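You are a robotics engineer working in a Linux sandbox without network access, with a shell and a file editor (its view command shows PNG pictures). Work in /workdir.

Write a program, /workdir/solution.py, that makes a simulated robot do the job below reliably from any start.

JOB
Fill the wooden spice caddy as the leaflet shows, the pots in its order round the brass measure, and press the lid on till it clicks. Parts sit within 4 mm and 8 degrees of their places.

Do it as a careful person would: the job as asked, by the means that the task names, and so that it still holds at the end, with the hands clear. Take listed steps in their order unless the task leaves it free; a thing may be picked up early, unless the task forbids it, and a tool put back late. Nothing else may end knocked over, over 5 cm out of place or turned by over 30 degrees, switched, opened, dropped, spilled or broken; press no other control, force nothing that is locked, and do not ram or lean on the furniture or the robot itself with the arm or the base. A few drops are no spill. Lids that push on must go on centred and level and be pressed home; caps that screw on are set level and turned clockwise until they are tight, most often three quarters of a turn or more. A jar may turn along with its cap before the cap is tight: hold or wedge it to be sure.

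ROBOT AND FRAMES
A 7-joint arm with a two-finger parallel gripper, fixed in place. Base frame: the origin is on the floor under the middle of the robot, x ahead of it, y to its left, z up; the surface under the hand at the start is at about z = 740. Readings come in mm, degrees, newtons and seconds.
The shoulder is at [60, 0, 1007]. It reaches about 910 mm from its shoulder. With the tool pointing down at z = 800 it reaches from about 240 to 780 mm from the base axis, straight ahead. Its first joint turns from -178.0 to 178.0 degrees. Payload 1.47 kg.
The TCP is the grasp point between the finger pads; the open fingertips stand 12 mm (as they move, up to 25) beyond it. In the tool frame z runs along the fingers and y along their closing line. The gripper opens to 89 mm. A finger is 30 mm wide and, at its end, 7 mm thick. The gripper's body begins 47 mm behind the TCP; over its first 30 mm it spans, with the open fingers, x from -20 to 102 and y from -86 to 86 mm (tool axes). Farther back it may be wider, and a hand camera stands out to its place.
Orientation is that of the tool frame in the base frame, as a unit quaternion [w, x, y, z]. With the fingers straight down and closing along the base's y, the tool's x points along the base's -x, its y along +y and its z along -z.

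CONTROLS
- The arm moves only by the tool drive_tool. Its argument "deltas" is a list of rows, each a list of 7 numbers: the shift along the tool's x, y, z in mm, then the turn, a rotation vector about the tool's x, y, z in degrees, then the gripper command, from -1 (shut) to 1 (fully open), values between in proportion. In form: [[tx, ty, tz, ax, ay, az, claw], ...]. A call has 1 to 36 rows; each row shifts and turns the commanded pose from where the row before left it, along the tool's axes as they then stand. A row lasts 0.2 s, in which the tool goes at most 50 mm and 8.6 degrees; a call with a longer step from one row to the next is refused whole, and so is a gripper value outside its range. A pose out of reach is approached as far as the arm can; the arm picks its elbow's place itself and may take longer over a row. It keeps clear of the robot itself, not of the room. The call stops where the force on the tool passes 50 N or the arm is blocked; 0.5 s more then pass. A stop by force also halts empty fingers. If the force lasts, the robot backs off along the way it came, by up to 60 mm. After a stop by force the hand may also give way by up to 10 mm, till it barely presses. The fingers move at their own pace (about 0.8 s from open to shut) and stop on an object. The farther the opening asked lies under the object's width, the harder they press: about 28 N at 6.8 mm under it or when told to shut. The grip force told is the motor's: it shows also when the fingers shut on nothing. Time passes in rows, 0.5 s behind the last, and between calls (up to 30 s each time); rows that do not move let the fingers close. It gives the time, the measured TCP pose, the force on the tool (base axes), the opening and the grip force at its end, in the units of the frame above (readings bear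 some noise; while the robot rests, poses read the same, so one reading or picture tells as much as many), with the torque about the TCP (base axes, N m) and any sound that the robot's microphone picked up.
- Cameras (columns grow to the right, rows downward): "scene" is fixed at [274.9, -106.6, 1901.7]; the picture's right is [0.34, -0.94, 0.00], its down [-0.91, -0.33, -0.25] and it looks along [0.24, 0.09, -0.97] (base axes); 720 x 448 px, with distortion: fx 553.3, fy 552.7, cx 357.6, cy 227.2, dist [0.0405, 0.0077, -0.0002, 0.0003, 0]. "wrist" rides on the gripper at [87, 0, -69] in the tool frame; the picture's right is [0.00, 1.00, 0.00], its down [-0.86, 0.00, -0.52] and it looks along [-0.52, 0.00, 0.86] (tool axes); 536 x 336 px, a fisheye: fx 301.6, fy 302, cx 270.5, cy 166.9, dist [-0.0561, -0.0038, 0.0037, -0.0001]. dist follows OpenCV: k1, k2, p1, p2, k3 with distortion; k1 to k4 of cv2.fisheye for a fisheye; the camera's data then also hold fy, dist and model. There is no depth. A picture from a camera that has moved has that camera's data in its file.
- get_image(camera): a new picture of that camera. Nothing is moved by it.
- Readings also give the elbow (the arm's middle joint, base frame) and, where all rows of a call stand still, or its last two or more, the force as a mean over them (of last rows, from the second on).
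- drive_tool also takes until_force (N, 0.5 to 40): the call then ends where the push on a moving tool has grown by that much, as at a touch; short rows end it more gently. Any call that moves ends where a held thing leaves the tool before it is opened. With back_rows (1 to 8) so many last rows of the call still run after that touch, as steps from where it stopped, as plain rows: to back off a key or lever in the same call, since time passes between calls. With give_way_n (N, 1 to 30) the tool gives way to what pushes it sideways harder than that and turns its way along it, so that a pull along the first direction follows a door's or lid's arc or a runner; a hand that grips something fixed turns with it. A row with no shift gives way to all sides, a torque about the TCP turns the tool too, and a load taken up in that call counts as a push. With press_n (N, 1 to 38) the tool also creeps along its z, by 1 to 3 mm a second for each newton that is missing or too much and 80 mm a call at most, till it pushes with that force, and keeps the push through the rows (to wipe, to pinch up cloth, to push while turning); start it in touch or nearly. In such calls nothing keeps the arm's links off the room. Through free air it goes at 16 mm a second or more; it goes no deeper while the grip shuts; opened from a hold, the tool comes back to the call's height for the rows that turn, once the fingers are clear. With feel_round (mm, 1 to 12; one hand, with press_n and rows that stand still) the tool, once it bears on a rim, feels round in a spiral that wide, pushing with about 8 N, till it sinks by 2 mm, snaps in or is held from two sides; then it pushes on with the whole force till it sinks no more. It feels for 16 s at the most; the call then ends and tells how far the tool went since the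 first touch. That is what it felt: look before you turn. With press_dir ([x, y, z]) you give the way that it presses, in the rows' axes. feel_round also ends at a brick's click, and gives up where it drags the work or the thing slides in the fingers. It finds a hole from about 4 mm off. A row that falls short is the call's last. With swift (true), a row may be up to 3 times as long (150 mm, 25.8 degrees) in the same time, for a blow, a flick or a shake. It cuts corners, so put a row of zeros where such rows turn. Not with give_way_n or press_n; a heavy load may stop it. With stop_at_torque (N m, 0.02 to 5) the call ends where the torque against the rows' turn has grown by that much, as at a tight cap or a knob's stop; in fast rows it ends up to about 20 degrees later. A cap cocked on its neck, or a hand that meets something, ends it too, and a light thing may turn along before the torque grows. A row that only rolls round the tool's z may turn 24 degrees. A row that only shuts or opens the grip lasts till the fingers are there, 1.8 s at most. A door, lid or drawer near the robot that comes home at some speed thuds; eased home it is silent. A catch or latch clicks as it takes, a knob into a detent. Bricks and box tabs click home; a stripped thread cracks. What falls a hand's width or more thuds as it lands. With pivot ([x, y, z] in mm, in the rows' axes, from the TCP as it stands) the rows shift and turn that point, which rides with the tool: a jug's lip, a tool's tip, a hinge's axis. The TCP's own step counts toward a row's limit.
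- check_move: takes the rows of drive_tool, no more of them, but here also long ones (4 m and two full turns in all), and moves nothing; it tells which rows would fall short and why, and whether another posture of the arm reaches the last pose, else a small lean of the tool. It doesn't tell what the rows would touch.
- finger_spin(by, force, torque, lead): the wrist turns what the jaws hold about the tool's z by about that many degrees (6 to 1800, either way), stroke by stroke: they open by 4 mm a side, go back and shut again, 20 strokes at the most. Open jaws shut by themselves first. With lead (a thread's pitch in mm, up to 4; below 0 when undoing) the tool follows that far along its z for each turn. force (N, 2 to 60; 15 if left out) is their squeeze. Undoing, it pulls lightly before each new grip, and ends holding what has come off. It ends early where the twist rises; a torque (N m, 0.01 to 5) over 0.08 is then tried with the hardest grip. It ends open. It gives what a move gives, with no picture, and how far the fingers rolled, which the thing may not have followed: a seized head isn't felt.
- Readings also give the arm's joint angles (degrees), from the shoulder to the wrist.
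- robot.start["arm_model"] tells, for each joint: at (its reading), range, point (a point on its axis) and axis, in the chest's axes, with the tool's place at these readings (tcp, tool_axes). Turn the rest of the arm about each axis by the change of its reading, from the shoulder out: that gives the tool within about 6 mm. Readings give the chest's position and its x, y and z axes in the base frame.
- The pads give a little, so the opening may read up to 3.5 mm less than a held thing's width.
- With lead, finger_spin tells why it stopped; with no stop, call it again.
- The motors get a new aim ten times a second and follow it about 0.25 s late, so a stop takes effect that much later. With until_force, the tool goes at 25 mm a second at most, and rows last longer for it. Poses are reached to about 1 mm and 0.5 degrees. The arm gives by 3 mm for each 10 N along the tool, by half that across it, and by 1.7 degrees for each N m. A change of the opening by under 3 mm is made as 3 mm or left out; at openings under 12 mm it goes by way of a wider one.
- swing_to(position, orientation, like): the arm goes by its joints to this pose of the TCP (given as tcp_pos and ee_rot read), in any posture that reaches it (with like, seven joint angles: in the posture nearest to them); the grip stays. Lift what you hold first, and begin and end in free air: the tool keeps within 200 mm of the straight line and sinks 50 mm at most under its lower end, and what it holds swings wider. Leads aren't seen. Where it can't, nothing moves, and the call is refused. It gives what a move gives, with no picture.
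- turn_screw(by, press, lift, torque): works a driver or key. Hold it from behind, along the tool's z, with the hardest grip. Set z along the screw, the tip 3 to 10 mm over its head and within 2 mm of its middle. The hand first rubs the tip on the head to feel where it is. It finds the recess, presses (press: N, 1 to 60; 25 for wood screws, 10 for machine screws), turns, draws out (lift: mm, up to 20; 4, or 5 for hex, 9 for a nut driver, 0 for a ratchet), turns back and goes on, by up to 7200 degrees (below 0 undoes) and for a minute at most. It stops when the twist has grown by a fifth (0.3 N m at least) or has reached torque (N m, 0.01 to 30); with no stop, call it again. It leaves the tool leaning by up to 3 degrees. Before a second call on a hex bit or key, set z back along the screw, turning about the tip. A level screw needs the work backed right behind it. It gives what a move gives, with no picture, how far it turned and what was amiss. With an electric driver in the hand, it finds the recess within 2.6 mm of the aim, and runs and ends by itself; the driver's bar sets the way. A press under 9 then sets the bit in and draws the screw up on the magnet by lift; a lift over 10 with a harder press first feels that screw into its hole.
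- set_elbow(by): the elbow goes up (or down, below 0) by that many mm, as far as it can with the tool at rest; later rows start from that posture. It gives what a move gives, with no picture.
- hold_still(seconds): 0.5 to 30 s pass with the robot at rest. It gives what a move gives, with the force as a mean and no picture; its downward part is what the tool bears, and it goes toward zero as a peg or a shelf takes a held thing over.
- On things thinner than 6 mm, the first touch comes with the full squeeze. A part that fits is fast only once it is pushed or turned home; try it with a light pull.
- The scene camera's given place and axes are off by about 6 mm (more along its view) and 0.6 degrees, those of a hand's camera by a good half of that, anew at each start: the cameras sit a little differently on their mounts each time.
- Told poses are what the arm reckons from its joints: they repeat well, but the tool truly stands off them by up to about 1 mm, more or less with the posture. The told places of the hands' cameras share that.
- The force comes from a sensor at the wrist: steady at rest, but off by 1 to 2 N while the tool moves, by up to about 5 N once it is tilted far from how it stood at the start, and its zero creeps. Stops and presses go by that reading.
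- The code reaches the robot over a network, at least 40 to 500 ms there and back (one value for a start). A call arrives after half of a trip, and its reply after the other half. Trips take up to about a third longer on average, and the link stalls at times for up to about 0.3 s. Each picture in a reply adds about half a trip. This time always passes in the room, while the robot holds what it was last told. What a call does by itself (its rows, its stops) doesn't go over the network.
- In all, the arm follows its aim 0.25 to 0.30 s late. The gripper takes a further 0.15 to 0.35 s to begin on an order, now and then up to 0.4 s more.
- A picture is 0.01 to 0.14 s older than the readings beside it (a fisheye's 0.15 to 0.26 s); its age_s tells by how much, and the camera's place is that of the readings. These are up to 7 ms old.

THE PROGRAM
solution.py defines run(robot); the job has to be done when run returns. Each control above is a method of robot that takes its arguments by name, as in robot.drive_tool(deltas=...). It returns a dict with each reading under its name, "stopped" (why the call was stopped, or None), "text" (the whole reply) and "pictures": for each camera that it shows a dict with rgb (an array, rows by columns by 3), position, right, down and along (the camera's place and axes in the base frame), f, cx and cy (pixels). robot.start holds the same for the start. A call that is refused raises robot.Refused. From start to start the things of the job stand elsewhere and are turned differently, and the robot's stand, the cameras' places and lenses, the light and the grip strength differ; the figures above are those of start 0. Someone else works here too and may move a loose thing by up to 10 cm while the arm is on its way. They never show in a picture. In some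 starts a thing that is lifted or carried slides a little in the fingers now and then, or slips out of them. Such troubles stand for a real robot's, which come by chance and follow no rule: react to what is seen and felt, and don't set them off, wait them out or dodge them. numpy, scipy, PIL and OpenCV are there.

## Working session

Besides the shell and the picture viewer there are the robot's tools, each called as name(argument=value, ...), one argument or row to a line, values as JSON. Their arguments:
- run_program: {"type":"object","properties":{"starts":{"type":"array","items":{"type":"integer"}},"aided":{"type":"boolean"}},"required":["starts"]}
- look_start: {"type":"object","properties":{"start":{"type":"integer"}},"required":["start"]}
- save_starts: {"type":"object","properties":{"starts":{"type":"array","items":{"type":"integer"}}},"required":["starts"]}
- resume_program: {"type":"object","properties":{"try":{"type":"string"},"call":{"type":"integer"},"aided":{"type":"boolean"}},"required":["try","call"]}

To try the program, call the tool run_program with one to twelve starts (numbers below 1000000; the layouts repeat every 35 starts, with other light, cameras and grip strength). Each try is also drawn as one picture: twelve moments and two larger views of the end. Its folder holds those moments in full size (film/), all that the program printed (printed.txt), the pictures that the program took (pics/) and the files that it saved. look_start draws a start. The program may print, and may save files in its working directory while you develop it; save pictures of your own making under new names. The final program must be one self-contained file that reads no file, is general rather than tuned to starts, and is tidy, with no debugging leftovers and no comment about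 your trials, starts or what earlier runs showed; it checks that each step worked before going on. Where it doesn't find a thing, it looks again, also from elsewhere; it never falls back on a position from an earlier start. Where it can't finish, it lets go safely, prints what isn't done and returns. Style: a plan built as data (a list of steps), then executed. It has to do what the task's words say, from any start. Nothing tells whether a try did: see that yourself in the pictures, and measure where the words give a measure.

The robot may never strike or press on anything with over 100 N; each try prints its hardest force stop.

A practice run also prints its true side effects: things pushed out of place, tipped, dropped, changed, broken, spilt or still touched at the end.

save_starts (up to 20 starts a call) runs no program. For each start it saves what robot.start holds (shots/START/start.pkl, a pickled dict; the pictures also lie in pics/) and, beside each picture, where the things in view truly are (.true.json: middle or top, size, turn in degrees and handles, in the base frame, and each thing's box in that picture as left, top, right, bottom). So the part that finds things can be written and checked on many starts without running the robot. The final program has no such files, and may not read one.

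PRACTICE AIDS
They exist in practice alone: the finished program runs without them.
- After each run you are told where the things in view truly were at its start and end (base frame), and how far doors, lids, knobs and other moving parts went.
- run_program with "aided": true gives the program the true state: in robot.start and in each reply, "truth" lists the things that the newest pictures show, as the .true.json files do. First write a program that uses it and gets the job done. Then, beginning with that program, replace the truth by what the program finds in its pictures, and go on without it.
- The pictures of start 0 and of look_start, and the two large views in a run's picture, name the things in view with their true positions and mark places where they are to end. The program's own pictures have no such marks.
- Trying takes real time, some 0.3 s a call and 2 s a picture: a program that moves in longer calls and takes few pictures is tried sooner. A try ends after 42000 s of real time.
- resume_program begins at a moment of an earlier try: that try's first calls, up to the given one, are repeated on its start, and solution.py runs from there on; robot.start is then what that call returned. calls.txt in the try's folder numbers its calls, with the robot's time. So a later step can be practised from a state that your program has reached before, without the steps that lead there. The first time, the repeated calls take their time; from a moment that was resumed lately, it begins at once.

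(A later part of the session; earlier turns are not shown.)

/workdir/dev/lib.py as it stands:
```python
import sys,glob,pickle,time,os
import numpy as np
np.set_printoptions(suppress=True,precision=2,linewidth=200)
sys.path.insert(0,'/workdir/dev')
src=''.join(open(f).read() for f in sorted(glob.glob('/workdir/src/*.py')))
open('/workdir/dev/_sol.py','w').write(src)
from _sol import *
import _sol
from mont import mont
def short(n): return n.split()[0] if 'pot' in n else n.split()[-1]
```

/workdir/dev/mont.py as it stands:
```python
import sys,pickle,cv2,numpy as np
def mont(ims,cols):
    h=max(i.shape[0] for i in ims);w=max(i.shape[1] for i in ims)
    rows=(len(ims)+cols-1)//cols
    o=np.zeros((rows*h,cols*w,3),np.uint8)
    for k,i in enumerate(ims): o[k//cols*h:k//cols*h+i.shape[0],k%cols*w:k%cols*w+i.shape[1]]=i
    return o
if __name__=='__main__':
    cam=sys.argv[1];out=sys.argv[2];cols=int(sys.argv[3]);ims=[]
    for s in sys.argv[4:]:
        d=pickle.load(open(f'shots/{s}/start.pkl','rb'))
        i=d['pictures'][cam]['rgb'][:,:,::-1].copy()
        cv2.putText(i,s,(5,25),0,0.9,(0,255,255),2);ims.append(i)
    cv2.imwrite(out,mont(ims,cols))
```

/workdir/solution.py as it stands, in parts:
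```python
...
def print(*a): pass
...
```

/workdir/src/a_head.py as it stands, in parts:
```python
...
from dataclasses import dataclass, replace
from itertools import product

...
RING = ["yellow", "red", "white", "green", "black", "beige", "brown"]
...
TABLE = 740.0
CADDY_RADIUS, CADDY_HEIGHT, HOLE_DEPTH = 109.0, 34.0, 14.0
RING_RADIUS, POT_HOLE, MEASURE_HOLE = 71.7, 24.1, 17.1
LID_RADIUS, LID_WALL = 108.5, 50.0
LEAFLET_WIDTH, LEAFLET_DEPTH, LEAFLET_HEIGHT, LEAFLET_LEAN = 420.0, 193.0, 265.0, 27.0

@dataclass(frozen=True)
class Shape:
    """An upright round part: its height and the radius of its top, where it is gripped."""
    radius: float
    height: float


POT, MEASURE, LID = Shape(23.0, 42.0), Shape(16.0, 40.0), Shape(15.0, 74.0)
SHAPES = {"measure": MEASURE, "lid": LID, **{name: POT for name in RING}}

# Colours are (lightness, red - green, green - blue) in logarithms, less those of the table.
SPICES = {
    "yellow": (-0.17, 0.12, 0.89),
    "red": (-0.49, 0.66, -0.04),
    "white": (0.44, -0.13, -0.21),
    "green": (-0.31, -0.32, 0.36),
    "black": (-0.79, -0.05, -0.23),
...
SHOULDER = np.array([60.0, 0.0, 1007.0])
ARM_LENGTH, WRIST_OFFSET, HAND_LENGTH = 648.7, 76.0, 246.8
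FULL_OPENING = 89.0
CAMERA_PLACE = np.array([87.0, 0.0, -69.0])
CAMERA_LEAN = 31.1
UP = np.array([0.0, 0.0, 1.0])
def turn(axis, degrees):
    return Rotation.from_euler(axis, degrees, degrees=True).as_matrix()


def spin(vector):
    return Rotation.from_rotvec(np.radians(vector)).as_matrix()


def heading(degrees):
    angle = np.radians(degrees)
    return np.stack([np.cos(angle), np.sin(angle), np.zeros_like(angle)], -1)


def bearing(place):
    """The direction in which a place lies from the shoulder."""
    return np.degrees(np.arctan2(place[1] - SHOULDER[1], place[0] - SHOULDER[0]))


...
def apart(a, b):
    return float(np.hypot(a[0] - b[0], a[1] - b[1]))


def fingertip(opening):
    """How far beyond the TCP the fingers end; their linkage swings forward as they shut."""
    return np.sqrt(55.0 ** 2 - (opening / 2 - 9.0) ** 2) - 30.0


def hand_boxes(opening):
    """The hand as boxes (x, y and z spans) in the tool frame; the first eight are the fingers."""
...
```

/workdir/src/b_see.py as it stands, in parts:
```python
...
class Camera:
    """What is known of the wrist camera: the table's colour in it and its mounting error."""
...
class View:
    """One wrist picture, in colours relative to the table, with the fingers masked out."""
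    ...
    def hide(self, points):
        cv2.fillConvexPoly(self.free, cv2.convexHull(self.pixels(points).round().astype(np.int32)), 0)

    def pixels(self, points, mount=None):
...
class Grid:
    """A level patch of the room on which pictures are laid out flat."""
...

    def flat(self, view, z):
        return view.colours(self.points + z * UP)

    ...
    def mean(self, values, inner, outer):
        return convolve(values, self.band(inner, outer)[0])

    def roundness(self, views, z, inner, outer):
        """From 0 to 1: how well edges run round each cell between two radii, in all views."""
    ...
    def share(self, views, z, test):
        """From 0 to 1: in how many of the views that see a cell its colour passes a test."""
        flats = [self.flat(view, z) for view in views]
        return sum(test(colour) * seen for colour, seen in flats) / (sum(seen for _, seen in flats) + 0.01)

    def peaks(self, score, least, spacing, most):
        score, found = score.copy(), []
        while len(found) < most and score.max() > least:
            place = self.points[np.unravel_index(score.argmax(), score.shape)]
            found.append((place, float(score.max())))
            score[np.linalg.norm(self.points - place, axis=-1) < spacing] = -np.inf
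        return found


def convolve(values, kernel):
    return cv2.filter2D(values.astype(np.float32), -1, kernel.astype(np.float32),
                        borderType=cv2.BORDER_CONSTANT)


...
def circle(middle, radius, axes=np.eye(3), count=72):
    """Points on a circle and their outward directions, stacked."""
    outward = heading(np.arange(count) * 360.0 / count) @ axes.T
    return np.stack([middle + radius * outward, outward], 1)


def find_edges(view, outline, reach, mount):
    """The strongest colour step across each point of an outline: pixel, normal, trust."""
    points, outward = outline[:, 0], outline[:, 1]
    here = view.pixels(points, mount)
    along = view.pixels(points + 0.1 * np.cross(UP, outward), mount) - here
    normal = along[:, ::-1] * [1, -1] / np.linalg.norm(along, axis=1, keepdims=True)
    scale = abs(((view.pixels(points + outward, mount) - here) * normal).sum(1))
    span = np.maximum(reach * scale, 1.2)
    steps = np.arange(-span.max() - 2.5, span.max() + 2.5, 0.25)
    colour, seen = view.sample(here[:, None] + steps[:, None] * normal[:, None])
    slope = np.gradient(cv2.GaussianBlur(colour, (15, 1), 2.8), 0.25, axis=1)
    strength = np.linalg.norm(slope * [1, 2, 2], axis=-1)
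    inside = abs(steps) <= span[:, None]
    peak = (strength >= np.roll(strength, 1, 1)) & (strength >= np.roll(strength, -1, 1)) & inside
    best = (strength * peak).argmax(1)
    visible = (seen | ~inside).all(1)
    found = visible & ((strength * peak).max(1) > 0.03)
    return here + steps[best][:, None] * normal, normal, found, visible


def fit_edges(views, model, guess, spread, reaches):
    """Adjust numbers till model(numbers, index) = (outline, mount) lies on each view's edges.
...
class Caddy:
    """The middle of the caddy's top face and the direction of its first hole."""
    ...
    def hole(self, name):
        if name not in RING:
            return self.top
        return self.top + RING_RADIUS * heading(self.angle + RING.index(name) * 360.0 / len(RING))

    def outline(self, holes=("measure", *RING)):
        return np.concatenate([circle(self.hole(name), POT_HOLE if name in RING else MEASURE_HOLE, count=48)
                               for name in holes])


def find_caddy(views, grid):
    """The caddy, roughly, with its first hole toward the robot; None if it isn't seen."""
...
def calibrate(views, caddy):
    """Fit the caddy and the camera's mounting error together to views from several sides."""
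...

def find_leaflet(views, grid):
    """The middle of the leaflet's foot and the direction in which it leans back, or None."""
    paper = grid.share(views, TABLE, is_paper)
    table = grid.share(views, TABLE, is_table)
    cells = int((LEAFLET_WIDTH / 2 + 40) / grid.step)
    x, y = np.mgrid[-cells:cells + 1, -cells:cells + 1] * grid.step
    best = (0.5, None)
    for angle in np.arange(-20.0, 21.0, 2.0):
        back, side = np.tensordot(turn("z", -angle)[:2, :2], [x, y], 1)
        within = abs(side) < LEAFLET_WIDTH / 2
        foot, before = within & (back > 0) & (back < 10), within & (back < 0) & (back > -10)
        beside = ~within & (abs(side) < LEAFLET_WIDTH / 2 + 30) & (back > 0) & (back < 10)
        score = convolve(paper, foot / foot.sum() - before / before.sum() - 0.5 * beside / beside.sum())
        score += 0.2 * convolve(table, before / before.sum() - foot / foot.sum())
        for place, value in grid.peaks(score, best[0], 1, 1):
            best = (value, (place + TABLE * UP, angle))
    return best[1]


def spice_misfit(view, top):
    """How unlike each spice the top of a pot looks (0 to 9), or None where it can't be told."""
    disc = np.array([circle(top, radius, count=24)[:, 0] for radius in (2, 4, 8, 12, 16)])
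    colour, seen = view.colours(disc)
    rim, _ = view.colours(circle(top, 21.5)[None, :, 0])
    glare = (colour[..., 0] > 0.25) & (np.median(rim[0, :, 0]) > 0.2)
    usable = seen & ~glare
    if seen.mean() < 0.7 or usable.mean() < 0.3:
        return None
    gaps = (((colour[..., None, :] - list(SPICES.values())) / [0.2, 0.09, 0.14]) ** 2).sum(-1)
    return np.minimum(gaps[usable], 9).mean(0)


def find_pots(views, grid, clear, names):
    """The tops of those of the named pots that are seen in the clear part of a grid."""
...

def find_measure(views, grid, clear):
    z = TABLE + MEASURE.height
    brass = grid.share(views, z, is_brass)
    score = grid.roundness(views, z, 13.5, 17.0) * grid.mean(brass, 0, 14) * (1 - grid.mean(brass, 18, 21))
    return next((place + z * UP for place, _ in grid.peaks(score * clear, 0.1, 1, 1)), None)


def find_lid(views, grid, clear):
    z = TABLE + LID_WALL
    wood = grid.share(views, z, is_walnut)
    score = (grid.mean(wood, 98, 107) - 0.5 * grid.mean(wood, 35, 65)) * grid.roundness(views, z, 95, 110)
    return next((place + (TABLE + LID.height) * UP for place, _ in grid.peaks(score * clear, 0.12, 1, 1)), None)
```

View /workdir/viz/a.png

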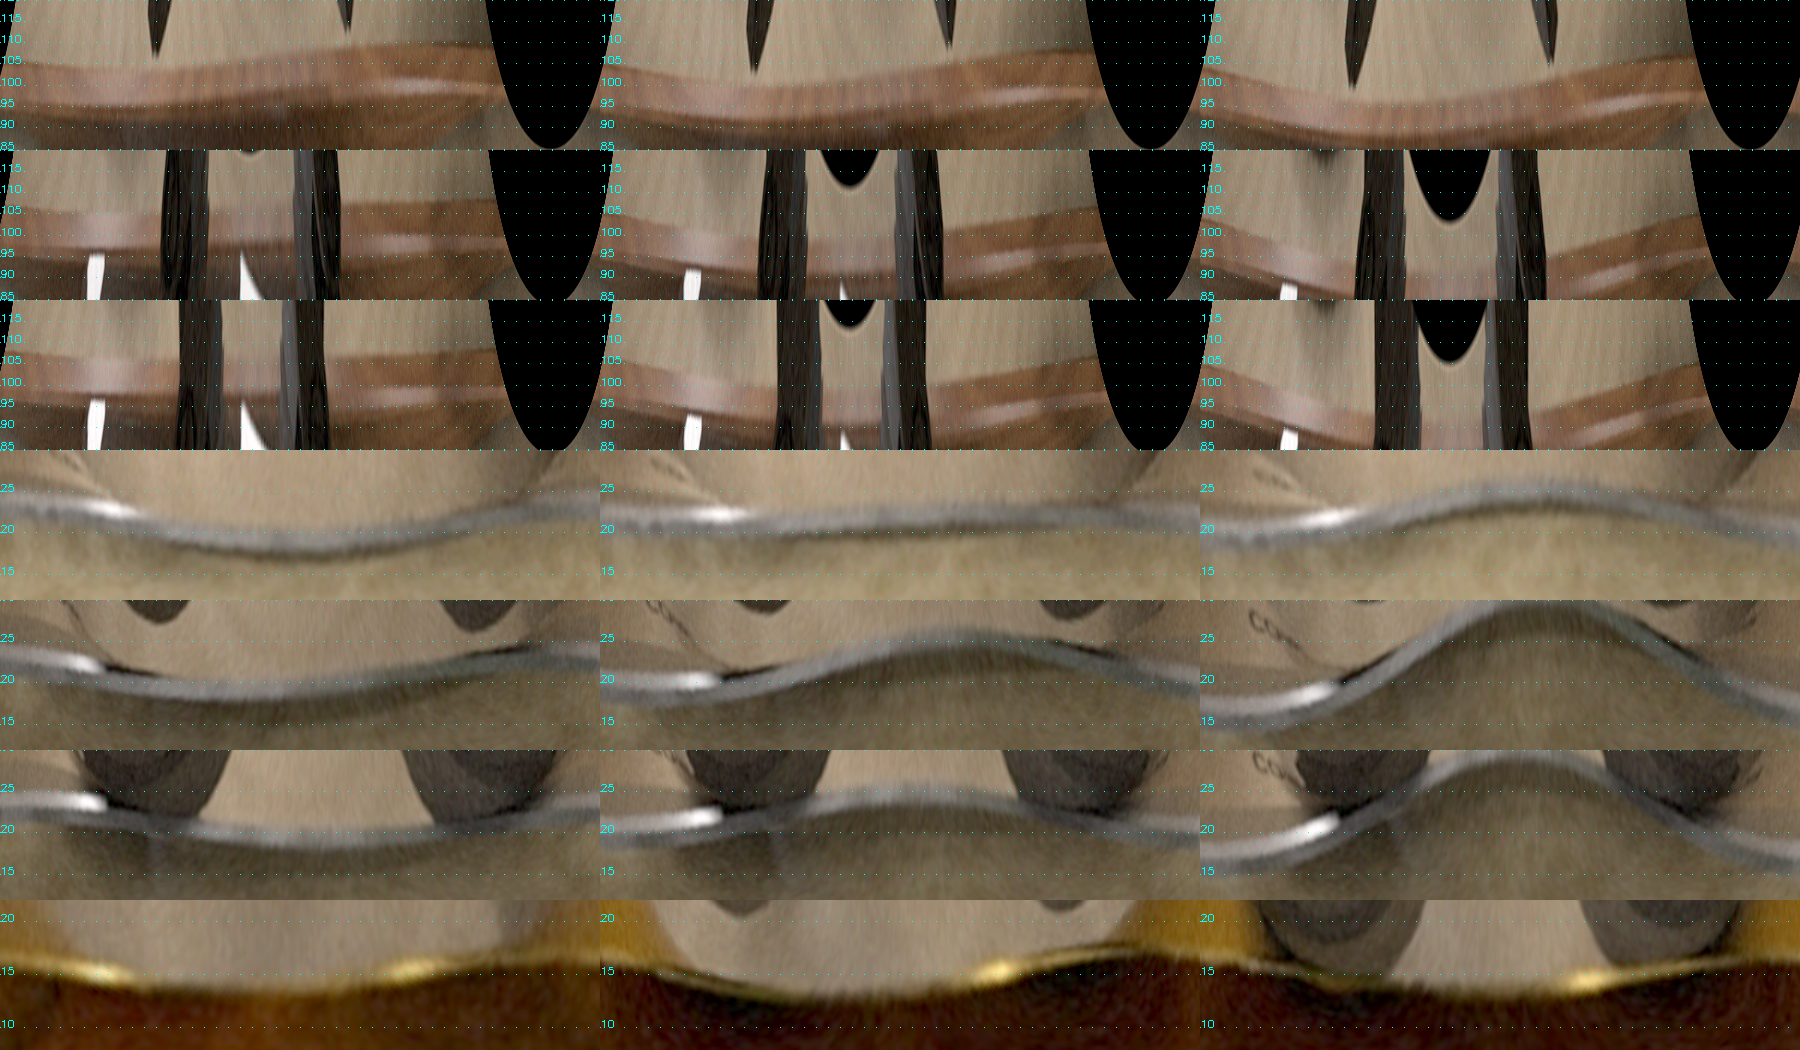

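```bash
cd /workdir; python3 - <<'E'
import re
p='src/a_head.py'; s=open(p).read()
s=s.replace("LID_RADIUS, LID_WALL = 108.5, 50.0","LID_RADIUS, LID_WALL = 108.5, 45.0")
a=s.index("@dataclass(frozen=True)\nclass Shape"); b=s.index("SHAPES =")
s=s[:a]+'''@dataclass(frozen=True)
class Shape:
    """A round part, and the rounded rim by which it is located in pictures."""
    grip_radius: float
    radius: float
    height: float
    rim_radius: float
    rim_depth: float
    rim_half_width: float
    rim_sides: tuple = (-1, 1)


POT = Shape(23.0, 23.0, 42.0, 21.6, 1.4, 1.4)
MEASURE = Shape(16.0, 16.0, 40.0, 15.2, 0.7, 0.7)
LID = Shape(15.0, LID_RADIUS, 74.0, 106.0, 31.0, 2.0, (1,))
'''+s[b:]
open(p,'w').write(s)

p='src/b_see.py'; s=open(p).read()
s=s.replace('''def find_edges(view''','''def rim(view, shape, top, axes=np.eye(3)):
    """The outline of a part's rounded rim as one view sees it."""
    line = circle(top - shape.rim_depth * axes[:, 2], shape.rim_radius, axes, 120 if shape is LID else 72)
    points, outward = line[:, 0], line[:, 1]
    across = np.cross(np.cross(axes[:, 2], outward), view.place - points)
    across /= np.linalg.norm(across, axis=1, keepdims=True)
    return np.concatenate([np.stack([points + side * shape.rim_half_width * across, across], 1)
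                           for side in shape.rim_sides])


def find_edges(view''')
s=s.replace('''    along = view.pixels(points + 0.1 * np.cross(UP, outward), mount) - here
''','''    along = view.pixels(points + 0.1 * np.cross(UP, outward), mount) - here
''')
a=s.index("def find_leaflet"); b=s.index("def spice_misfit")
s=s[:a]+'''def find_leaflets(views, grid):
    """For each leaflet on the table, the middle of its foot and the way it leans back."""
    paper = grid.share(views, TABLE, is_paper)
    table = grid.share(views, TABLE, is_table)
    cells = int((LEAFLET_WIDTH / 2 + 40) / grid.step)
    x, y = np.mgrid[-cells:cells + 1, -cells:cells + 1] * grid.step
    angles, scores = np.arange(-20.0, 21.0, 2.0), []
    for angle in angles:
        back, side = np.tensordot(turn("z", -angle)[:2, :2], [x, y], 1)
        within = abs(side) < LEAFLET_WIDTH / 2
        foot, before = within & (back > 0) & (back < 10), within & (back < 0) & (back > -10)
        beside = ~within & (abs(side) < LEAFLET_WIDTH / 2 + 30) & (back > 0) & (back < 10)
        step = foot / foot.sum() - before / before.sum()
        scores.append(convolve(paper, step - 0.5 * beside / beside.sum()) - 0.2 * convolve(table, step))
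    best = angles[np.argmax(scores, axis=0)]
    return [(place + TABLE * UP, float(best[grid.cell(place)]))
            for place, _ in grid.peaks(np.max(scores, axis=0), 0.5, LEAFLET_WIDTH, 3)]


'''+s[b:]
s=s.replace('''    def flat(self, view, z):''','''    def cell(self, place):
        return tuple(np.round((place[:2] - self.points[0, 0, :2]) / self.step).astype(int))

    def beyond(self, place, radius):
        return np.linalg.norm(self.points[..., :2] - place[:2], axis=-1) > radius

    def flat(self, view, z):''')
s=s.replace("score[np.linalg.norm(self.points - place, axis=-1) < spacing] = -np.inf","score[~self.beyond(place, spacing)] = -np.inf")
a=s.index("def find_measure"); b=s.index("def find_lid")
s=s[:a]+'''def find_measure(views, grid, clear):
    z = TABLE + MEASURE.height
    brass = grid.share(views, z, is_brass)
    dark = grid.share(views, z, lambda colour: colour[..., 0] < -0.4)
    blob = grid.mean(np.maximum(brass, 0.6 * dark), 0, 14) - grid.mean(brass, 18, 21)
    score = blob * np.minimum(grid.mean(brass, 0, 19), 0.3) / 0.3 * grid.roundness(views, z, 13.5, 17.0)
    return next((place + z * UP for place, _ in grid.peaks(score * clear, 0.08, 1, 1)), None)


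'''+s[b:]
s=s.rstrip()+'''


def fit_standing(view, shape, top):
    """Refine the place of an upright part on its rim; also tells how well the rim fits."""
    def model(numbers, _):
        return rim(view, shape, numbers), None

    reaches = (8, 4, 2, 1.2) if shape is LID else (2.5, 1.3, 0.9)
    return fit_edges([view], model, top, np.array([5, 5, 0.3]), reaches)


def fit_held(view, shape, top, lean):
    """Refine the place of a held part and its lean about the fingers' closing line."""
    def model(numbers, _):
        return rim(view, shape, numbers[:3], spin(numbers[3] * view.tool_axes[:, 1])), None

    reaches = (8, 4, 2, 1.2) if shape is LID else (2.5, 1.3, 0.9)
    numbers, support = fit_edges([view], model, np.r_[top, lean], np.array([3, 3, 3, 5]), reaches)
    return numbers[:3], numbers[3], support


def fit_caddy(view, caddy, holes):
    """Refine the caddy's place on the rims of some empty holes."""
    def model(numbers, _):
        return Caddy(numbers[:3], numbers[3]).outline(holes), None

    guess = np.r_[caddy.top, caddy.angle]
    numbers, support = fit_edges([view], model, guess, np.array([2, 2, 0.3, 0.5]), (3, 1.5))
    return Caddy(numbers[:3], numbers[3]), support


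'''
open(p,'w').write(s)
E
cat > src/c_arm.py <<'E'
# ---------------------------------------------------------------- poses and room for the hand

@dataclass(frozen=True)
class Pose:
    """A TCP place; yaw is the direction of the camera's side, and tilt swings the fingers toward it."""
    place: np.ndarray
    yaw: float
    tilt: float = 0.0

    @property
    def axes(self):
        return turn("z", self.yaw) @ turn("y", -self.tilt) @ np.diag([1.0, -1.0, -1.0])

    def shifted(self, shift):
        return replace(self, place=self.place + shift)

    def at_height(self, z):
        return replace(self, place=at_height(self.place, z))

    def toward(self, other, share):
        return Pose(*(a + (b - a) * share for a, b in
                      zip((self.place, self.yaw, self.tilt), (other.place, other.yaw, other.tilt))))

    @property
    def slack(self):
        """How much of the arm's length is to spare in this pose."""
        fingers = self.axes[:, 2]
        arm = self.place - HAND_LENGTH * fingers - SHOULDER
        along = arm @ fingers
        return ARM_LENGTH - np.hypot(along, np.linalg.norm(arm - along * fingers) - WRIST_OFFSET)


def viewpoint(target, distance, yaw, tilt):
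    """The pose from which the camera has a target in the middle of its picture."""
    axes = Pose(target, yaw, tilt).axes
    return Pose(target - axes @ (CAMERA_PLACE + distance * turn("y", -CAMERA_LEAN)[:, 2]), yaw, tilt)


@lru_cache
def hand_points(opening):
    points = []
    for index, box in enumerate(hand_boxes(opening)):
        step = 6 if index < 8 else 15
        points += product(*[np.linspace(low, high, int((high - low) / step) + 2) for low, high in box])
    return np.array(points)


def clearance(points, posts, leaflets):
    """The least gap between some points and the table, upright cylinders and leaflets."""
    gaps = [points[:, 2] - TABLE]
    for top, radius in posts:
        beside, above = np.hypot(*(points[:, :2] - top[:2]).T) - radius, points[:, 2] - top[2]
        gaps.append(np.where((beside > 0) & (above > 0), np.hypot(beside, above), np.maximum(beside, above)))
    for foot, angle in leaflets:
        back, side, up = ((points - foot) @ turn("z", angle)).T
        before = up * np.sin(np.radians(LEAFLET_LEAN)) - back * np.cos(np.radians(LEAFLET_LEAN))
        outside = [before, abs(side) - LEAFLET_WIDTH / 2, up - LEAFLET_HEIGHT, back - LEAFLET_DEPTH]
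        gaps.append(np.max(outside, axis=0) - 5.0)
    return float(np.min(gaps))


# ---------------------------------------------------------------- the arm

class Setback(Exception):
    """A step did not work as planned; it may be tried again."""


class Arm:
    """Moves the tool between poses and keeps track of the pose that it was last told."""

    def __init__(self, robot):
        self.robot, self.state = robot, robot.start
        self.opening, self.sounds = FULL_OPENING, []
        self.pose = Pose(self.place, 0.0)

    @property
    def place(self):
        return np.array(self.state["tcp_pos"], float)

    @property
    def axes(self):
        return Rotation.from_quat(np.roll(self.state["ee_rot"], -1)).as_matrix()

    @property
    def width(self):
        return self.state["gripper_width"]

    def drive(self, steps, **options):
        claw = 2 * self.opening / FULL_OPENING - 1
        rows = [[*map(float, step), claw] for step in steps]
        self.state = self.robot.drive_tool(deltas=rows, **options)
        return self.state["stopped"]

    def swing(self, pose):
        """Go to a pose in free air by the joints, ending with the elbow up."""
        quaternion = np.roll(Rotation.from_matrix(pose.axes).as_quat(), 1)
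        like = [bearing(pose.place), 20, 0, 90, 0, 70, bearing(pose.place) - pose.yaw]
        self.state = self.robot.swing_to(position=pose.place.tolist(), orientation=quaternion.tolist(),
                                         like=[float(angle) for angle in like])
        self.pose = pose

    def steps(self, goal, speed):
        """Rows that ease from the told pose to a goal, at up to `speed` mm a row."""
        start = self.pose
        swing = np.hypot(goal.yaw - start.yaw, goal.tilt - start.tilt)
        count = int(1.5 * max(np.linalg.norm(goal.place - start.place) / speed, swing / 8.4)) + 1
        shares = np.linspace(0, 1, count + 1)
        path = [start.toward(goal, share) for share in shares ** 2 * (3 - 2 * shares)]
        return [np.r_[(b.place - a.place) @ a.axes,
                      Rotation.from_matrix(a.axes.T @ b.axes).as_rotvec(degrees=True)]
                for a, b in zip(path, path[1:])]

    def correct(self):
        """Take out a gap between the told and the measured pose; tells if there was none."""
        shift = (self.pose.place - self.place) @ self.axes
        twist = Rotation.from_matrix(self.axes.T @ self.pose.axes).as_rotvec(degrees=True)
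        if np.linalg.norm(shift) < 2.0 and np.linalg.norm(twist) < 0.8:
            return True
        count = int(max(np.linalg.norm(shift) / 15, np.linalg.norm(twist) / 4)) + 1
        self.drive([np.r_[shift, twist] / count] * count + [np.zeros(6)], until_force=15)
        return False

    def move(self, goal, speed=48):
        """Go to a pose through free air."""
        steps = self.steps(goal, speed) + [np.zeros(6)]
        for first in range(0, len(steps), 36):
            stopped = self.drive(steps[first:first + 36])
            if stopped:
                self.adopt()
                raise Setback(f"a move was stopped ({stopped})")
        self.pose = goal
        if not any(self.correct() for _ in range(3)):
            self.adopt()
            raise Setback("a pose was not reached")

    def adopt(self):
        """Take the measured pose as the told one."""
        yaw = np.degrees(np.arctan2(self.axes[0, 1], -self.axes[1, 1]))
        yaw = bearing(self.place) + (yaw - bearing(self.place) + 180) % 360 - 180
        tilt = np.degrees(np.arctan2(self.axes[:, 2] @ heading(yaw), -self.axes[2, 2]))
        self.pose = Pose(self.place, yaw, tilt)

    def lower(self, depth, force):
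        """Go straight down till a touch; tells whether there was one."""
        count = min(int(depth / 3) + 1, 36)
        step = np.r_[-depth / count * UP @ self.pose.axes, 0, 0, 0]
        stopped = self.drive([step] * count, until_force=force)
        self.pose = self.pose.at_height(self.place[2] if stopped else self.pose.place[2] - depth)
        return bool(stopped)

    def press(self, force, rows, **options):
        """Push straight down with a force."""
        down = (-UP @ self.pose.axes).tolist()
        return self.drive([np.zeros(6)] * rows, press_n=force, press_dir=down, **options)

    def grip(self, opening):
        self.opening = opening
        self.drive([np.zeros(6)])


E
cat > src/d_job.py <<'E'
# ---------------------------------------------------------------- doing the job

SURVEY_AREA = Grid((620.0, -100.0), 400, 750, 2.0)
CARRY_HEIGHT = TABLE + CADDY_HEIGHT - HOLE_DEPTH + POT.height + 12
LOOK_RISE = 70.0
PAD_BITE = 9.0


@dataclass(frozen=True)
class Grasp:
    """How a part is taken: the tool's tilt, how far under its top, and the yaws at both ends."""
    tilt: float
    drop: float
    pick_yaw: float
    place_yaw: float

    def pose(self, shape, top, yaw):
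        fingers = Pose(top, yaw, self.tilt).axes[:, 2]
        reach = fingertip(2 * shape.grip_radius) - PAD_BITE
        return Pose(top - self.drop * UP - reach * fingers, yaw, self.tilt)


class Job:
    def __init__(self, robot):
        self.robot, self.arm, self.camera = robot, Arm(robot), Camera()
        self.caddy, self.leaflets, self.bare = None, [], None
        self.loose = {}
        self.seated = []
        self.held = None

    # ------------------------------------------------------------ looking

    def look(self, pose=None):
        if pose is not None:
            self.arm.move(pose)
        picture = self.robot.get_image(camera="wrist")["pictures"]["wrist"]
        return View(picture, self.camera, self.arm.width)

    def overhead(self, x, y, z=1200.0):
        """A pose with the camera looking straight down from a place."""
        spot = np.array([x, y, TABLE])
        return viewpoint(spot, z - TABLE, bearing(spot) / 2, CAMERA_LEAN)

    def survey(self):
        """Find the caddy, calibrate the camera on it, and find everything else."""
        self.arm.swing(self.overhead(620, 0, 1260))
        views = [self.look()]
        rough = find_caddy(views, SURVEY_AREA)
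        for x, y in ((500, -300), (500, 300), (420, 0)):
            if rough is None:
                views.append(self.look(self.overhead(x, y)))
                rough = find_caddy(views, SURVEY_AREA)
        if rough is None:
            raise Setback("the caddy was not found")
        side = rough.top[1]
        views += [self.look(self.overhead(x, side + y)) for x, y in ((680, 290), (480, 190), (540, -170))]
        ahead = bearing(rough.top)
        near = [self.look(viewpoint(rough.top, distance, ahead + yaw, tilt))
                for distance, yaw, tilt in ((330, 0, 25), (180, -80, 0), (190, 0, 15), (220, 80, 0))]
        caddy, mount, support = calibrate(near + views[-2:], rough)
        LOG('calib', caddy, mount, support)
        if support < 0.6:
            raise Setback("the caddy's holes could not be measured")
        self.caddy, self.camera.mount = caddy, mount
        views = [View(view.lens, self.camera, FULL_OPENING) for view in views]
        self.leaflets = find_leaflets(views, SURVEY_AREA)
        self.bare = SURVEY_AREA.share(views, TABLE, is_table)
        self.loose = self.find_loose(views, SURVEY_AREA)
        LOG('loose', self.loose, self.leaflets)

    def find_loose(self, views, grid):
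        clear = grid.beyond(self.caddy.top, CADDY_RADIUS + 10)
        found = {"lid": find_lid(views, grid, grid.beyond(self.caddy.top, 1.8 * CADDY_RADIUS))}
        if found["lid"] is not None:
            clear &= grid.beyond(found["lid"], LID_RADIUS + 10)
        found.update(find_pots(views, grid, clear, RING))
        for name in set(RING) & set(found):
            clear &= grid.beyond(found[name], 30)
        found["measure"] = find_measure(views, grid, clear)
        return {name: top for name, top in found.items() if top is not None and name not in self.seated}

    def spot(self, view, name, around, half):
        """The exact top of a loose part if a view shows it near a place, else None."""
        shape = SHAPES[name]
        half += shape.radius + 10
        top = self.find_loose([view], Grid(around, half, half, 2.0 if shape is LID else 1.0)).get(name)
        if top is None:
            LOG('spot', name, None)
            return None
        fine, support = fit_standing(view, shape, top)
        LOG('spot', name, top, fine, support)
        return fine if support > 0.5 else None

    # ------------------------------------------------------------ planning

    def seat_top(self, name):
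        if name == "lid":
            return self.caddy.top + (LID.height - LID_OVERLAP) * UP
        return self.caddy.hole(name) + (SHAPES[name].height - HOLE_DEPTH) * UP

    def posts(self, without=()):
        """The things on the table as upright cylinders: (middle of the top, radius)."""
        tops = {**self.loose, **{name: self.seat_top(name) for name in self.seated}}
        posts = [(top, SHAPES[name].grip_radius) for name, top in tops.items() if name not in without]
        if "lid" in tops:
            posts.append((tops["lid"] - (LID.height - LID_WALL) * UP, LID_RADIUS))
        return posts + [(self.caddy.top, CADDY_RADIUS)]

    def best_yaw(self, grasp, shape, top, play, posts):
        """The cheapest yaw, with its cost, in which the hand reaches a part's top and has room."""
        best = (np.inf, None)
        for offset in np.arange(-130.0, 131.0, 10.0):
            pose = grasp.pose(shape, top, bearing(top) + offset)
            slack = min(pose.slack, pose.shifted(LOOK_RISE * UP).slack)
            if slack > 3:
                points = pose.place + hand_points(2 * (shape.grip_radius + play)) @ pose.axes.T
                room = clearance(points, posts, self.leaflets)
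                if room > 1.5:
                    cost = abs(offset) / 30 + 3 * max(0, 8 - room) + max(0, 16 - slack)
                    best = min(best, (cost, pose.yaw), key=lambda option: option[0])
        return best

    def plan_grasp(self, name, goal, most_tilt, without=()):
        shape, posts = SHAPES[name], self.posts((name, *without))
        best = (np.inf, None)
        for tilt, drop in product(range(0, most_tilt + 1, 5), (9.0, 4.0)):
            cost = tilt / 2 + (9.0 - drop)
            if cost < best[0]:
                grasp = Grasp(float(tilt), drop, 0.0, 0.0)
                pick_cost, pick_yaw = self.best_yaw(grasp, shape, self.loose[name], 8, posts)
                if cost + pick_cost < best[0]:
                    place_cost, place_yaw = self.best_yaw(grasp, shape, goal, 3, posts)
                    if cost + pick_cost + place_cost < best[0]:
                        best = (cost + pick_cost + place_cost, Grasp(float(tilt), drop, pick_yaw, place_yaw))
        return best[1]

    def free_spot(self, name, near):
        """The top of a part if it stood on bare table within easy reach, not far from a place."""
        shape, grid = SHAPES[name], SURVEY_AREA
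        bare = self.bare.copy()
        bare[~grid.beyond(near, shape.radius + 40)] = 1
        reach = np.linalg.norm(grid.points[..., :2] - SHOULDER[:2], axis=-1)
        free = (grid.mean(bare, 0, shape.radius + 25) > 0.85) & (reach > 330) & (reach < 660)
        gap = np.full(reach.shape, 60.0)
        for top, radius in self.posts((name,)):
            if name != "lid" or apart(top, near) > 1:
                gap = np.minimum(gap, np.linalg.norm(grid.points[..., :2] - top[:2], axis=-1) - radius - shape.radius)
        score = np.where(free & (gap > 12), 8 * gap - np.linalg.norm(grid.points[..., :2] - near[:2], axis=-1), -1e4)
        for place, _ in grid.peaks(score, -1e3, 1, 1):
            return at_height(place, TABLE + shape.height)
        raise Setback(f"there is no free spot for the {name}")

    # ------------------------------------------------------------ handling

    def travel(self, pose):
        """Bring the empty hand to a pose by way of a safe height."""
        arm = self.arm
        height = max(arm.pose.place[2], pose.place[2], TABLE + 140)
        if arm.pose.place[2] < height - 30:
            arm.move(arm.pose.at_height(min(height, TABLE + 140)))
        if arm.opening < FULL_OPENING:
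            arm.grip(FULL_OPENING)
        if abs(arm.state["joint angles"][0] - bearing(arm.place)) > 40:
            ready = Pose(at_height(SHOULDER + 520 * heading(bearing(pose.place)), 1020), bearing(pose.place), 10.0)
            arm.move(ready)
            arm.swing(ready)
        arm.move(pose)

    def pick(self, name, grasp):
        shape, arm = SHAPES[name], self.arm
        self.travel(grasp.pose(shape, self.loose[name], grasp.pick_yaw).shifted(LOOK_RISE * UP))
        top = self.spot(self.look(), name, self.loose[name], 110)
        if top is None:
            raise Setback(f"the {name} is not where it was seen")
        moved, self.loose[name] = apart(top, self.loose[name]), top
        if moved > 8:
            raise Setback(f"the {name} has been moved")
        pose = grasp.pose(shape, top, grasp.pick_yaw)
        arm.opening = 2 * (shape.grip_radius + 8)
        arm.move(pose.shifted(45 * UP))
        if arm.lower(45, 6):
            arm.move(pose.shifted(LOOK_RISE * UP))
            raise Setback(f"the fingers met something on the way to the {name}")
        arm.grip(0.0)
        if abs(arm.width - 2 * shape.grip_radius + 0.5) > 3:
            arm.grip(2 * (shape.grip_radius + 8))
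            raise Setback(f"the fingers missed the {name}")
        view = self.look()
        fine, support = fit_standing(view, shape, top)
        LOG('gripped', name, top, fine, support, fit_held(view, shape, top, 0.0))
        self.held = (fine - view.tcp) @ view.tool_axes
        del self.loose[name]

    def carry(self, name, grasp, goal, bottom):
        shape, arm = SHAPES[name], self.arm
        hover = grasp.pose(shape, at_height(goal, bottom + shape.height), grasp.place_yaw)
        arm.move(arm.pose.at_height(hover.place[2]), 20)
        arm.move(hover, 35)

    def release(self, name):
        arm = self.arm
        arm.grip(2 * (SHAPES[name].grip_radius + 3))
        self.held = None
        arm.move(arm.pose.shifted(LOOK_RISE * UP), 20)
        arm.grip(FULL_OPENING)

    def shift(self, name):
        """Stand a part on a free spot within easy reach."""
        goal = self.free_spot(name, self.loose[name])
        grasp = self.plan_grasp(name, goal, 60)
        LOG('shift', name, goal, grasp)
        if grasp is None:
            raise Setback(f"the {name} can't be reached")
        self.pick(name, grasp)
        self.carry(name, grasp, goal, TABLE + 57)
        self.arm.move(self.arm.pose.shifted(-40 * UP), 20)
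        self.arm.lower(25, 4)
        self.release(name)
        self.loose[name] = goal

    def seat(self, name):
        shape, arm = SHAPES[name], self.arm
        grasp = self.plan_grasp(name, self.seat_top(name), 20)
        if grasp is None:
            self.shift(name)
            grasp = self.plan_grasp(name, self.seat_top(name), 30)
        LOG('grasp', name, grasp)
        self.pick(name, grasp)
        self.carry(name, grasp, self.seat_top(name), CARRY_HEIGHT)
        view = self.look()
        expected = view.tcp + view.tool_axes @ self.held
        top, lean, support = fit_held(view, shape, expected, 0.0)
        LOG('held', name, top - expected, lean, support)
        if name != "lid":
            for other in (name, *self.seated):
                middle = expected if other == name else self.seat_top(other)
                view.hide(np.concatenate([circle(middle - d * UP, SHAPES[other].radius + 1)[:, 0]
                                          for d in (0, shape.height if other == name else 28)]))
            caddy, support = fit_caddy(view, self.caddy, [n for n in ("measure", *RING) if n not in self.seated])
            LOG('hover', caddy.hole(name) - self.caddy.hole(name), caddy.angle - self.caddy.angle, support)
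            self.caddy = caddy
        goal = self.seat_top(name)
        seated = Pose(view.tcp + goal - expected, arm.pose.yaw, arm.pose.tilt)
        depth = HOLE_DEPTH if name != "lid" else LID_OVERLAP
        arm.move(seated.shifted((depth + 6) * UP), 15)
        touched = arm.lower(depth + 10, 4)
        LOG('insert', name, touched, arm.place - seated.place)
        if arm.place[2] - seated.place[2] > 4:
            arm.press(10, 3, feel_round=4)
            LOG('felt', arm.place - seated.place, arm.state['text'][:50], arm.state['stopped'])
        self.release(name)
        self.seated.append(name)
        LOG('after', fit_held(self.look(), shape, goal, 0.0), goal)

    def press_lid(self):
        arm = self.arm
        top = self.seat_top("lid")
        arm.grip(0.0)
        arm.move(Pose(top + (fingertip(0) + 20) * UP, arm.pose.yaw))
        arm.lower(35, 4)
        LOG('touch', arm.place - top - fingertip(0) * UP)
        for force in (10, 20, 30, 38):
            arm.press(force, 8)
            LOG('press', force, arm.place - top - fingertip(0) * UP, arm.state['text'])
        arm.move(arm.pose.shifted(60 * UP))
        arm.grip(FULL_OPENING)
        self.look()


LID_OVERLAP = 8.0
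PLAN = [("survey",), ("seat", "measure"), *[("seat", n) for n in ("beige", "black", "green", "white", "brown", "red", "yellow")],
        ("seat", "lid"), ("press_lid",)]


def run(robot):
    job = Job(robot)
    for action, *arguments in PLAN:
        for attempt in range(3):
            try:
                getattr(job, action)(*arguments)
                break
            except Setback as setback:
                print(action, arguments, setback)
                if job.held is not None:
                    return
        else:
            return
E
sed -i 's/^from itertools import product/from functools import lru_cache\nfrom itertools import product/' src/a_head.py
cat > dev/hook.py <<'E'


import pickle as _pickle, traceback as _tb
np.set_printoptions(suppress=True, precision=2, linewidth=250)
_calls = []
def LOG(*a):
    print('#%d' % len(_calls), *[round(float(x), 2) if isinstance(x, (float, np.floating)) else x for x in a])
class _Proxy:
    def __init__(s, r): s._r = r; s.start = r.start; s.Refused = r.Refused
    def __getattr__(s, n):
        def f(**k):
            try: r = getattr(s._r, n)(**k)
            except s._r.Refused as e:
                _calls.append((n, k, {'refused': str(e)})); print('REFUSED', n, e); raise
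            _calls.append((n, k, r))
            if r.get('stopped') and 'changed by as much' not in r['stopped']: print('#%d STOP' % len(_calls), r['stopped'])
            for key in r:
                if 'sound' in key or 'hear' in key: print('#%d SOUND' % len(_calls), key, r[key])
            return r
        return f
_run = run
def run(robot):
    try: _run(_Proxy(robot))
    except Exception: _tb.print_exc(file=__import__('sys').stdout)
    finally: _pickle.dump((robot.start, _calls), open('calls.pkl', 'wb'))
E
cat > dev/build.py <<'E'
import sys,glob,re
src=''.join(open(f).read() for f in sorted(glob.glob('/workdir/src/*.py')))
if 'dev' in sys.argv: src+=open('/workdir/dev/hook.py').read()
else: src=''.join(l for l in src.splitlines(True) if not l.strip().startswith('LOG('))
open('/workdir/solution.py','w').write(src)
E
echo "_sol.LOG=lambda *a:None" >> dev/lib.py
cat > dev/t11.py <<'E'
from lib import *
import json
LF={}
for d in glob.glob('runs/007_*'):
    for l in pickle.load(open(d+'/explore.pkl','rb')):
        for t in l['truth']:
            if t['name']=='spice caddy leaflet': LF[int(d.split('start')[1])]=t
class R: start={'tcp_pos':[0,0,0]}
for s in range(35):
    T={}
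    for c in('scene','wrist'):
        for t in json.load(open(f'shots/{s}/pics/000_{c}.true.json'))['things']: T[short(t['name'])]=t
    j=Job(R); t0=time.time()
    j.caddy=Caddy(np.r_[T['caddy']['centre'][:2],774.],180+(T['caddy']['yaw']+90+25.7)%(360/7)-25.7)
    j.loose={n:np.r_[T[n]['centre'][:2],T[n]['foot_top_z'][1]] for n in SHAPES}
    j.leaflets=[(np.array([LF[s]['centre'][0]-96.5,LF[s]['centre'][1],740]),LF[s]['yaw']+90)] if s in LF else [(np.array([max(787,j.caddy.top[0]+129),j.caddy.top[1]-20,740]),0)]
    j.bare=np.ones(SURVEY_AREA.points.shape[:2]); o=[]
    for n in('measure','beige','black','green','white','brown','red','yellow','lid'):
        g=j.plan_grasp(n,j.seat_top(n),20); txt=''
        if g is None:
            goal=j.free_spot(n,j.loose[n]); g=j.plan_grasp(n,goal,60); txt=f'[{g and (int(g.tilt),int(g.drop),round(g.pick_yaw-bearing(j.loose[n])))}]'; j.loose[n]=goal; g=j.plan_grasp(n,j.seat_top(n),30)
        if txt or not g or g.tilt>0: o.append(n+txt+(f'{int(g.tilt)}' if g else 'NONE'))
        del j.loose[n]; j.seated.append(n)
    print(s,*o,round(time.time()-t0,1))
E
python3 dev/t11.py
```

```text
0 green5 yellow20 0.5
1 green20 white[(60, 4, -30)]0 0.7
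2 green20 0.5
3 black5 green5 white[(40, 9, 0)]0 lid15 1.0
4 white[(35, 9, -40)]0 brown10 0.9
5 green5 white[(30, 9, 0)]0 0.8
6 brown[(35, 9, 0)]0 0.7
7 black5 green10 white[(30, 9, 0)]10 lid[(45, 4, 0)]0 1.4
8 white15 0.5
9 green10 white[(35, 9, -30)]5 lid[(30, 4, 0)]0 1.2
10 black5 green10 white[(30, 9, 0)]0 lid5 1.0
11 beige5 black20 green15 white10 lid20 0.9
12 green[(30, 9, 0)]0 0.8
13 white[(50, 9, 0)]0 0.8
14 green5 white5 lid[(35, 4, 0)]0 1.0
15 black10 green20 white5 lid[(55, 4, 0)]0 0.9
16 white10 yellow[(60, 9, -50)]0 0.8
17 white[(35, 9, -20)]0 0.7
18 green5 brown[(40, 9, -30)]0 0.8
19 green[(30, 9, 0)]10 white5 lid[(40, 4, 0)]0 1.1
20 white5 brown[(60, 9, -30)]0 lid5 1.0
21 beige15 black5 green15 white15 lid[(55, 4, 0)]0 1.2
22 black5 green[None]5 yellow10 lid5 1.0
23 white15 brown15 0.6
24 black5 green20 white5 lid[(25, 9, 0)]0 0.8
25 green10 white20 0.5
26 beige5 brown20 0.5
27 green15 brown5 yellow[(35, 9, 0)]0 0.8
28 beige[(25, 9, -10)]0 yellow5 0.8
29 beige5 green5 white5 brown[(60, 9, -20)]0 1.0
30 black[(30, 9, 0)]0 yellow15 0.7
31 white[(30, 9, 0)]0 brown5 0.7
32 green[(35, 9, 0)]0 0.7
33 white15 0.5
34 white[(40, 9, 0)]0 red5 0.7
```

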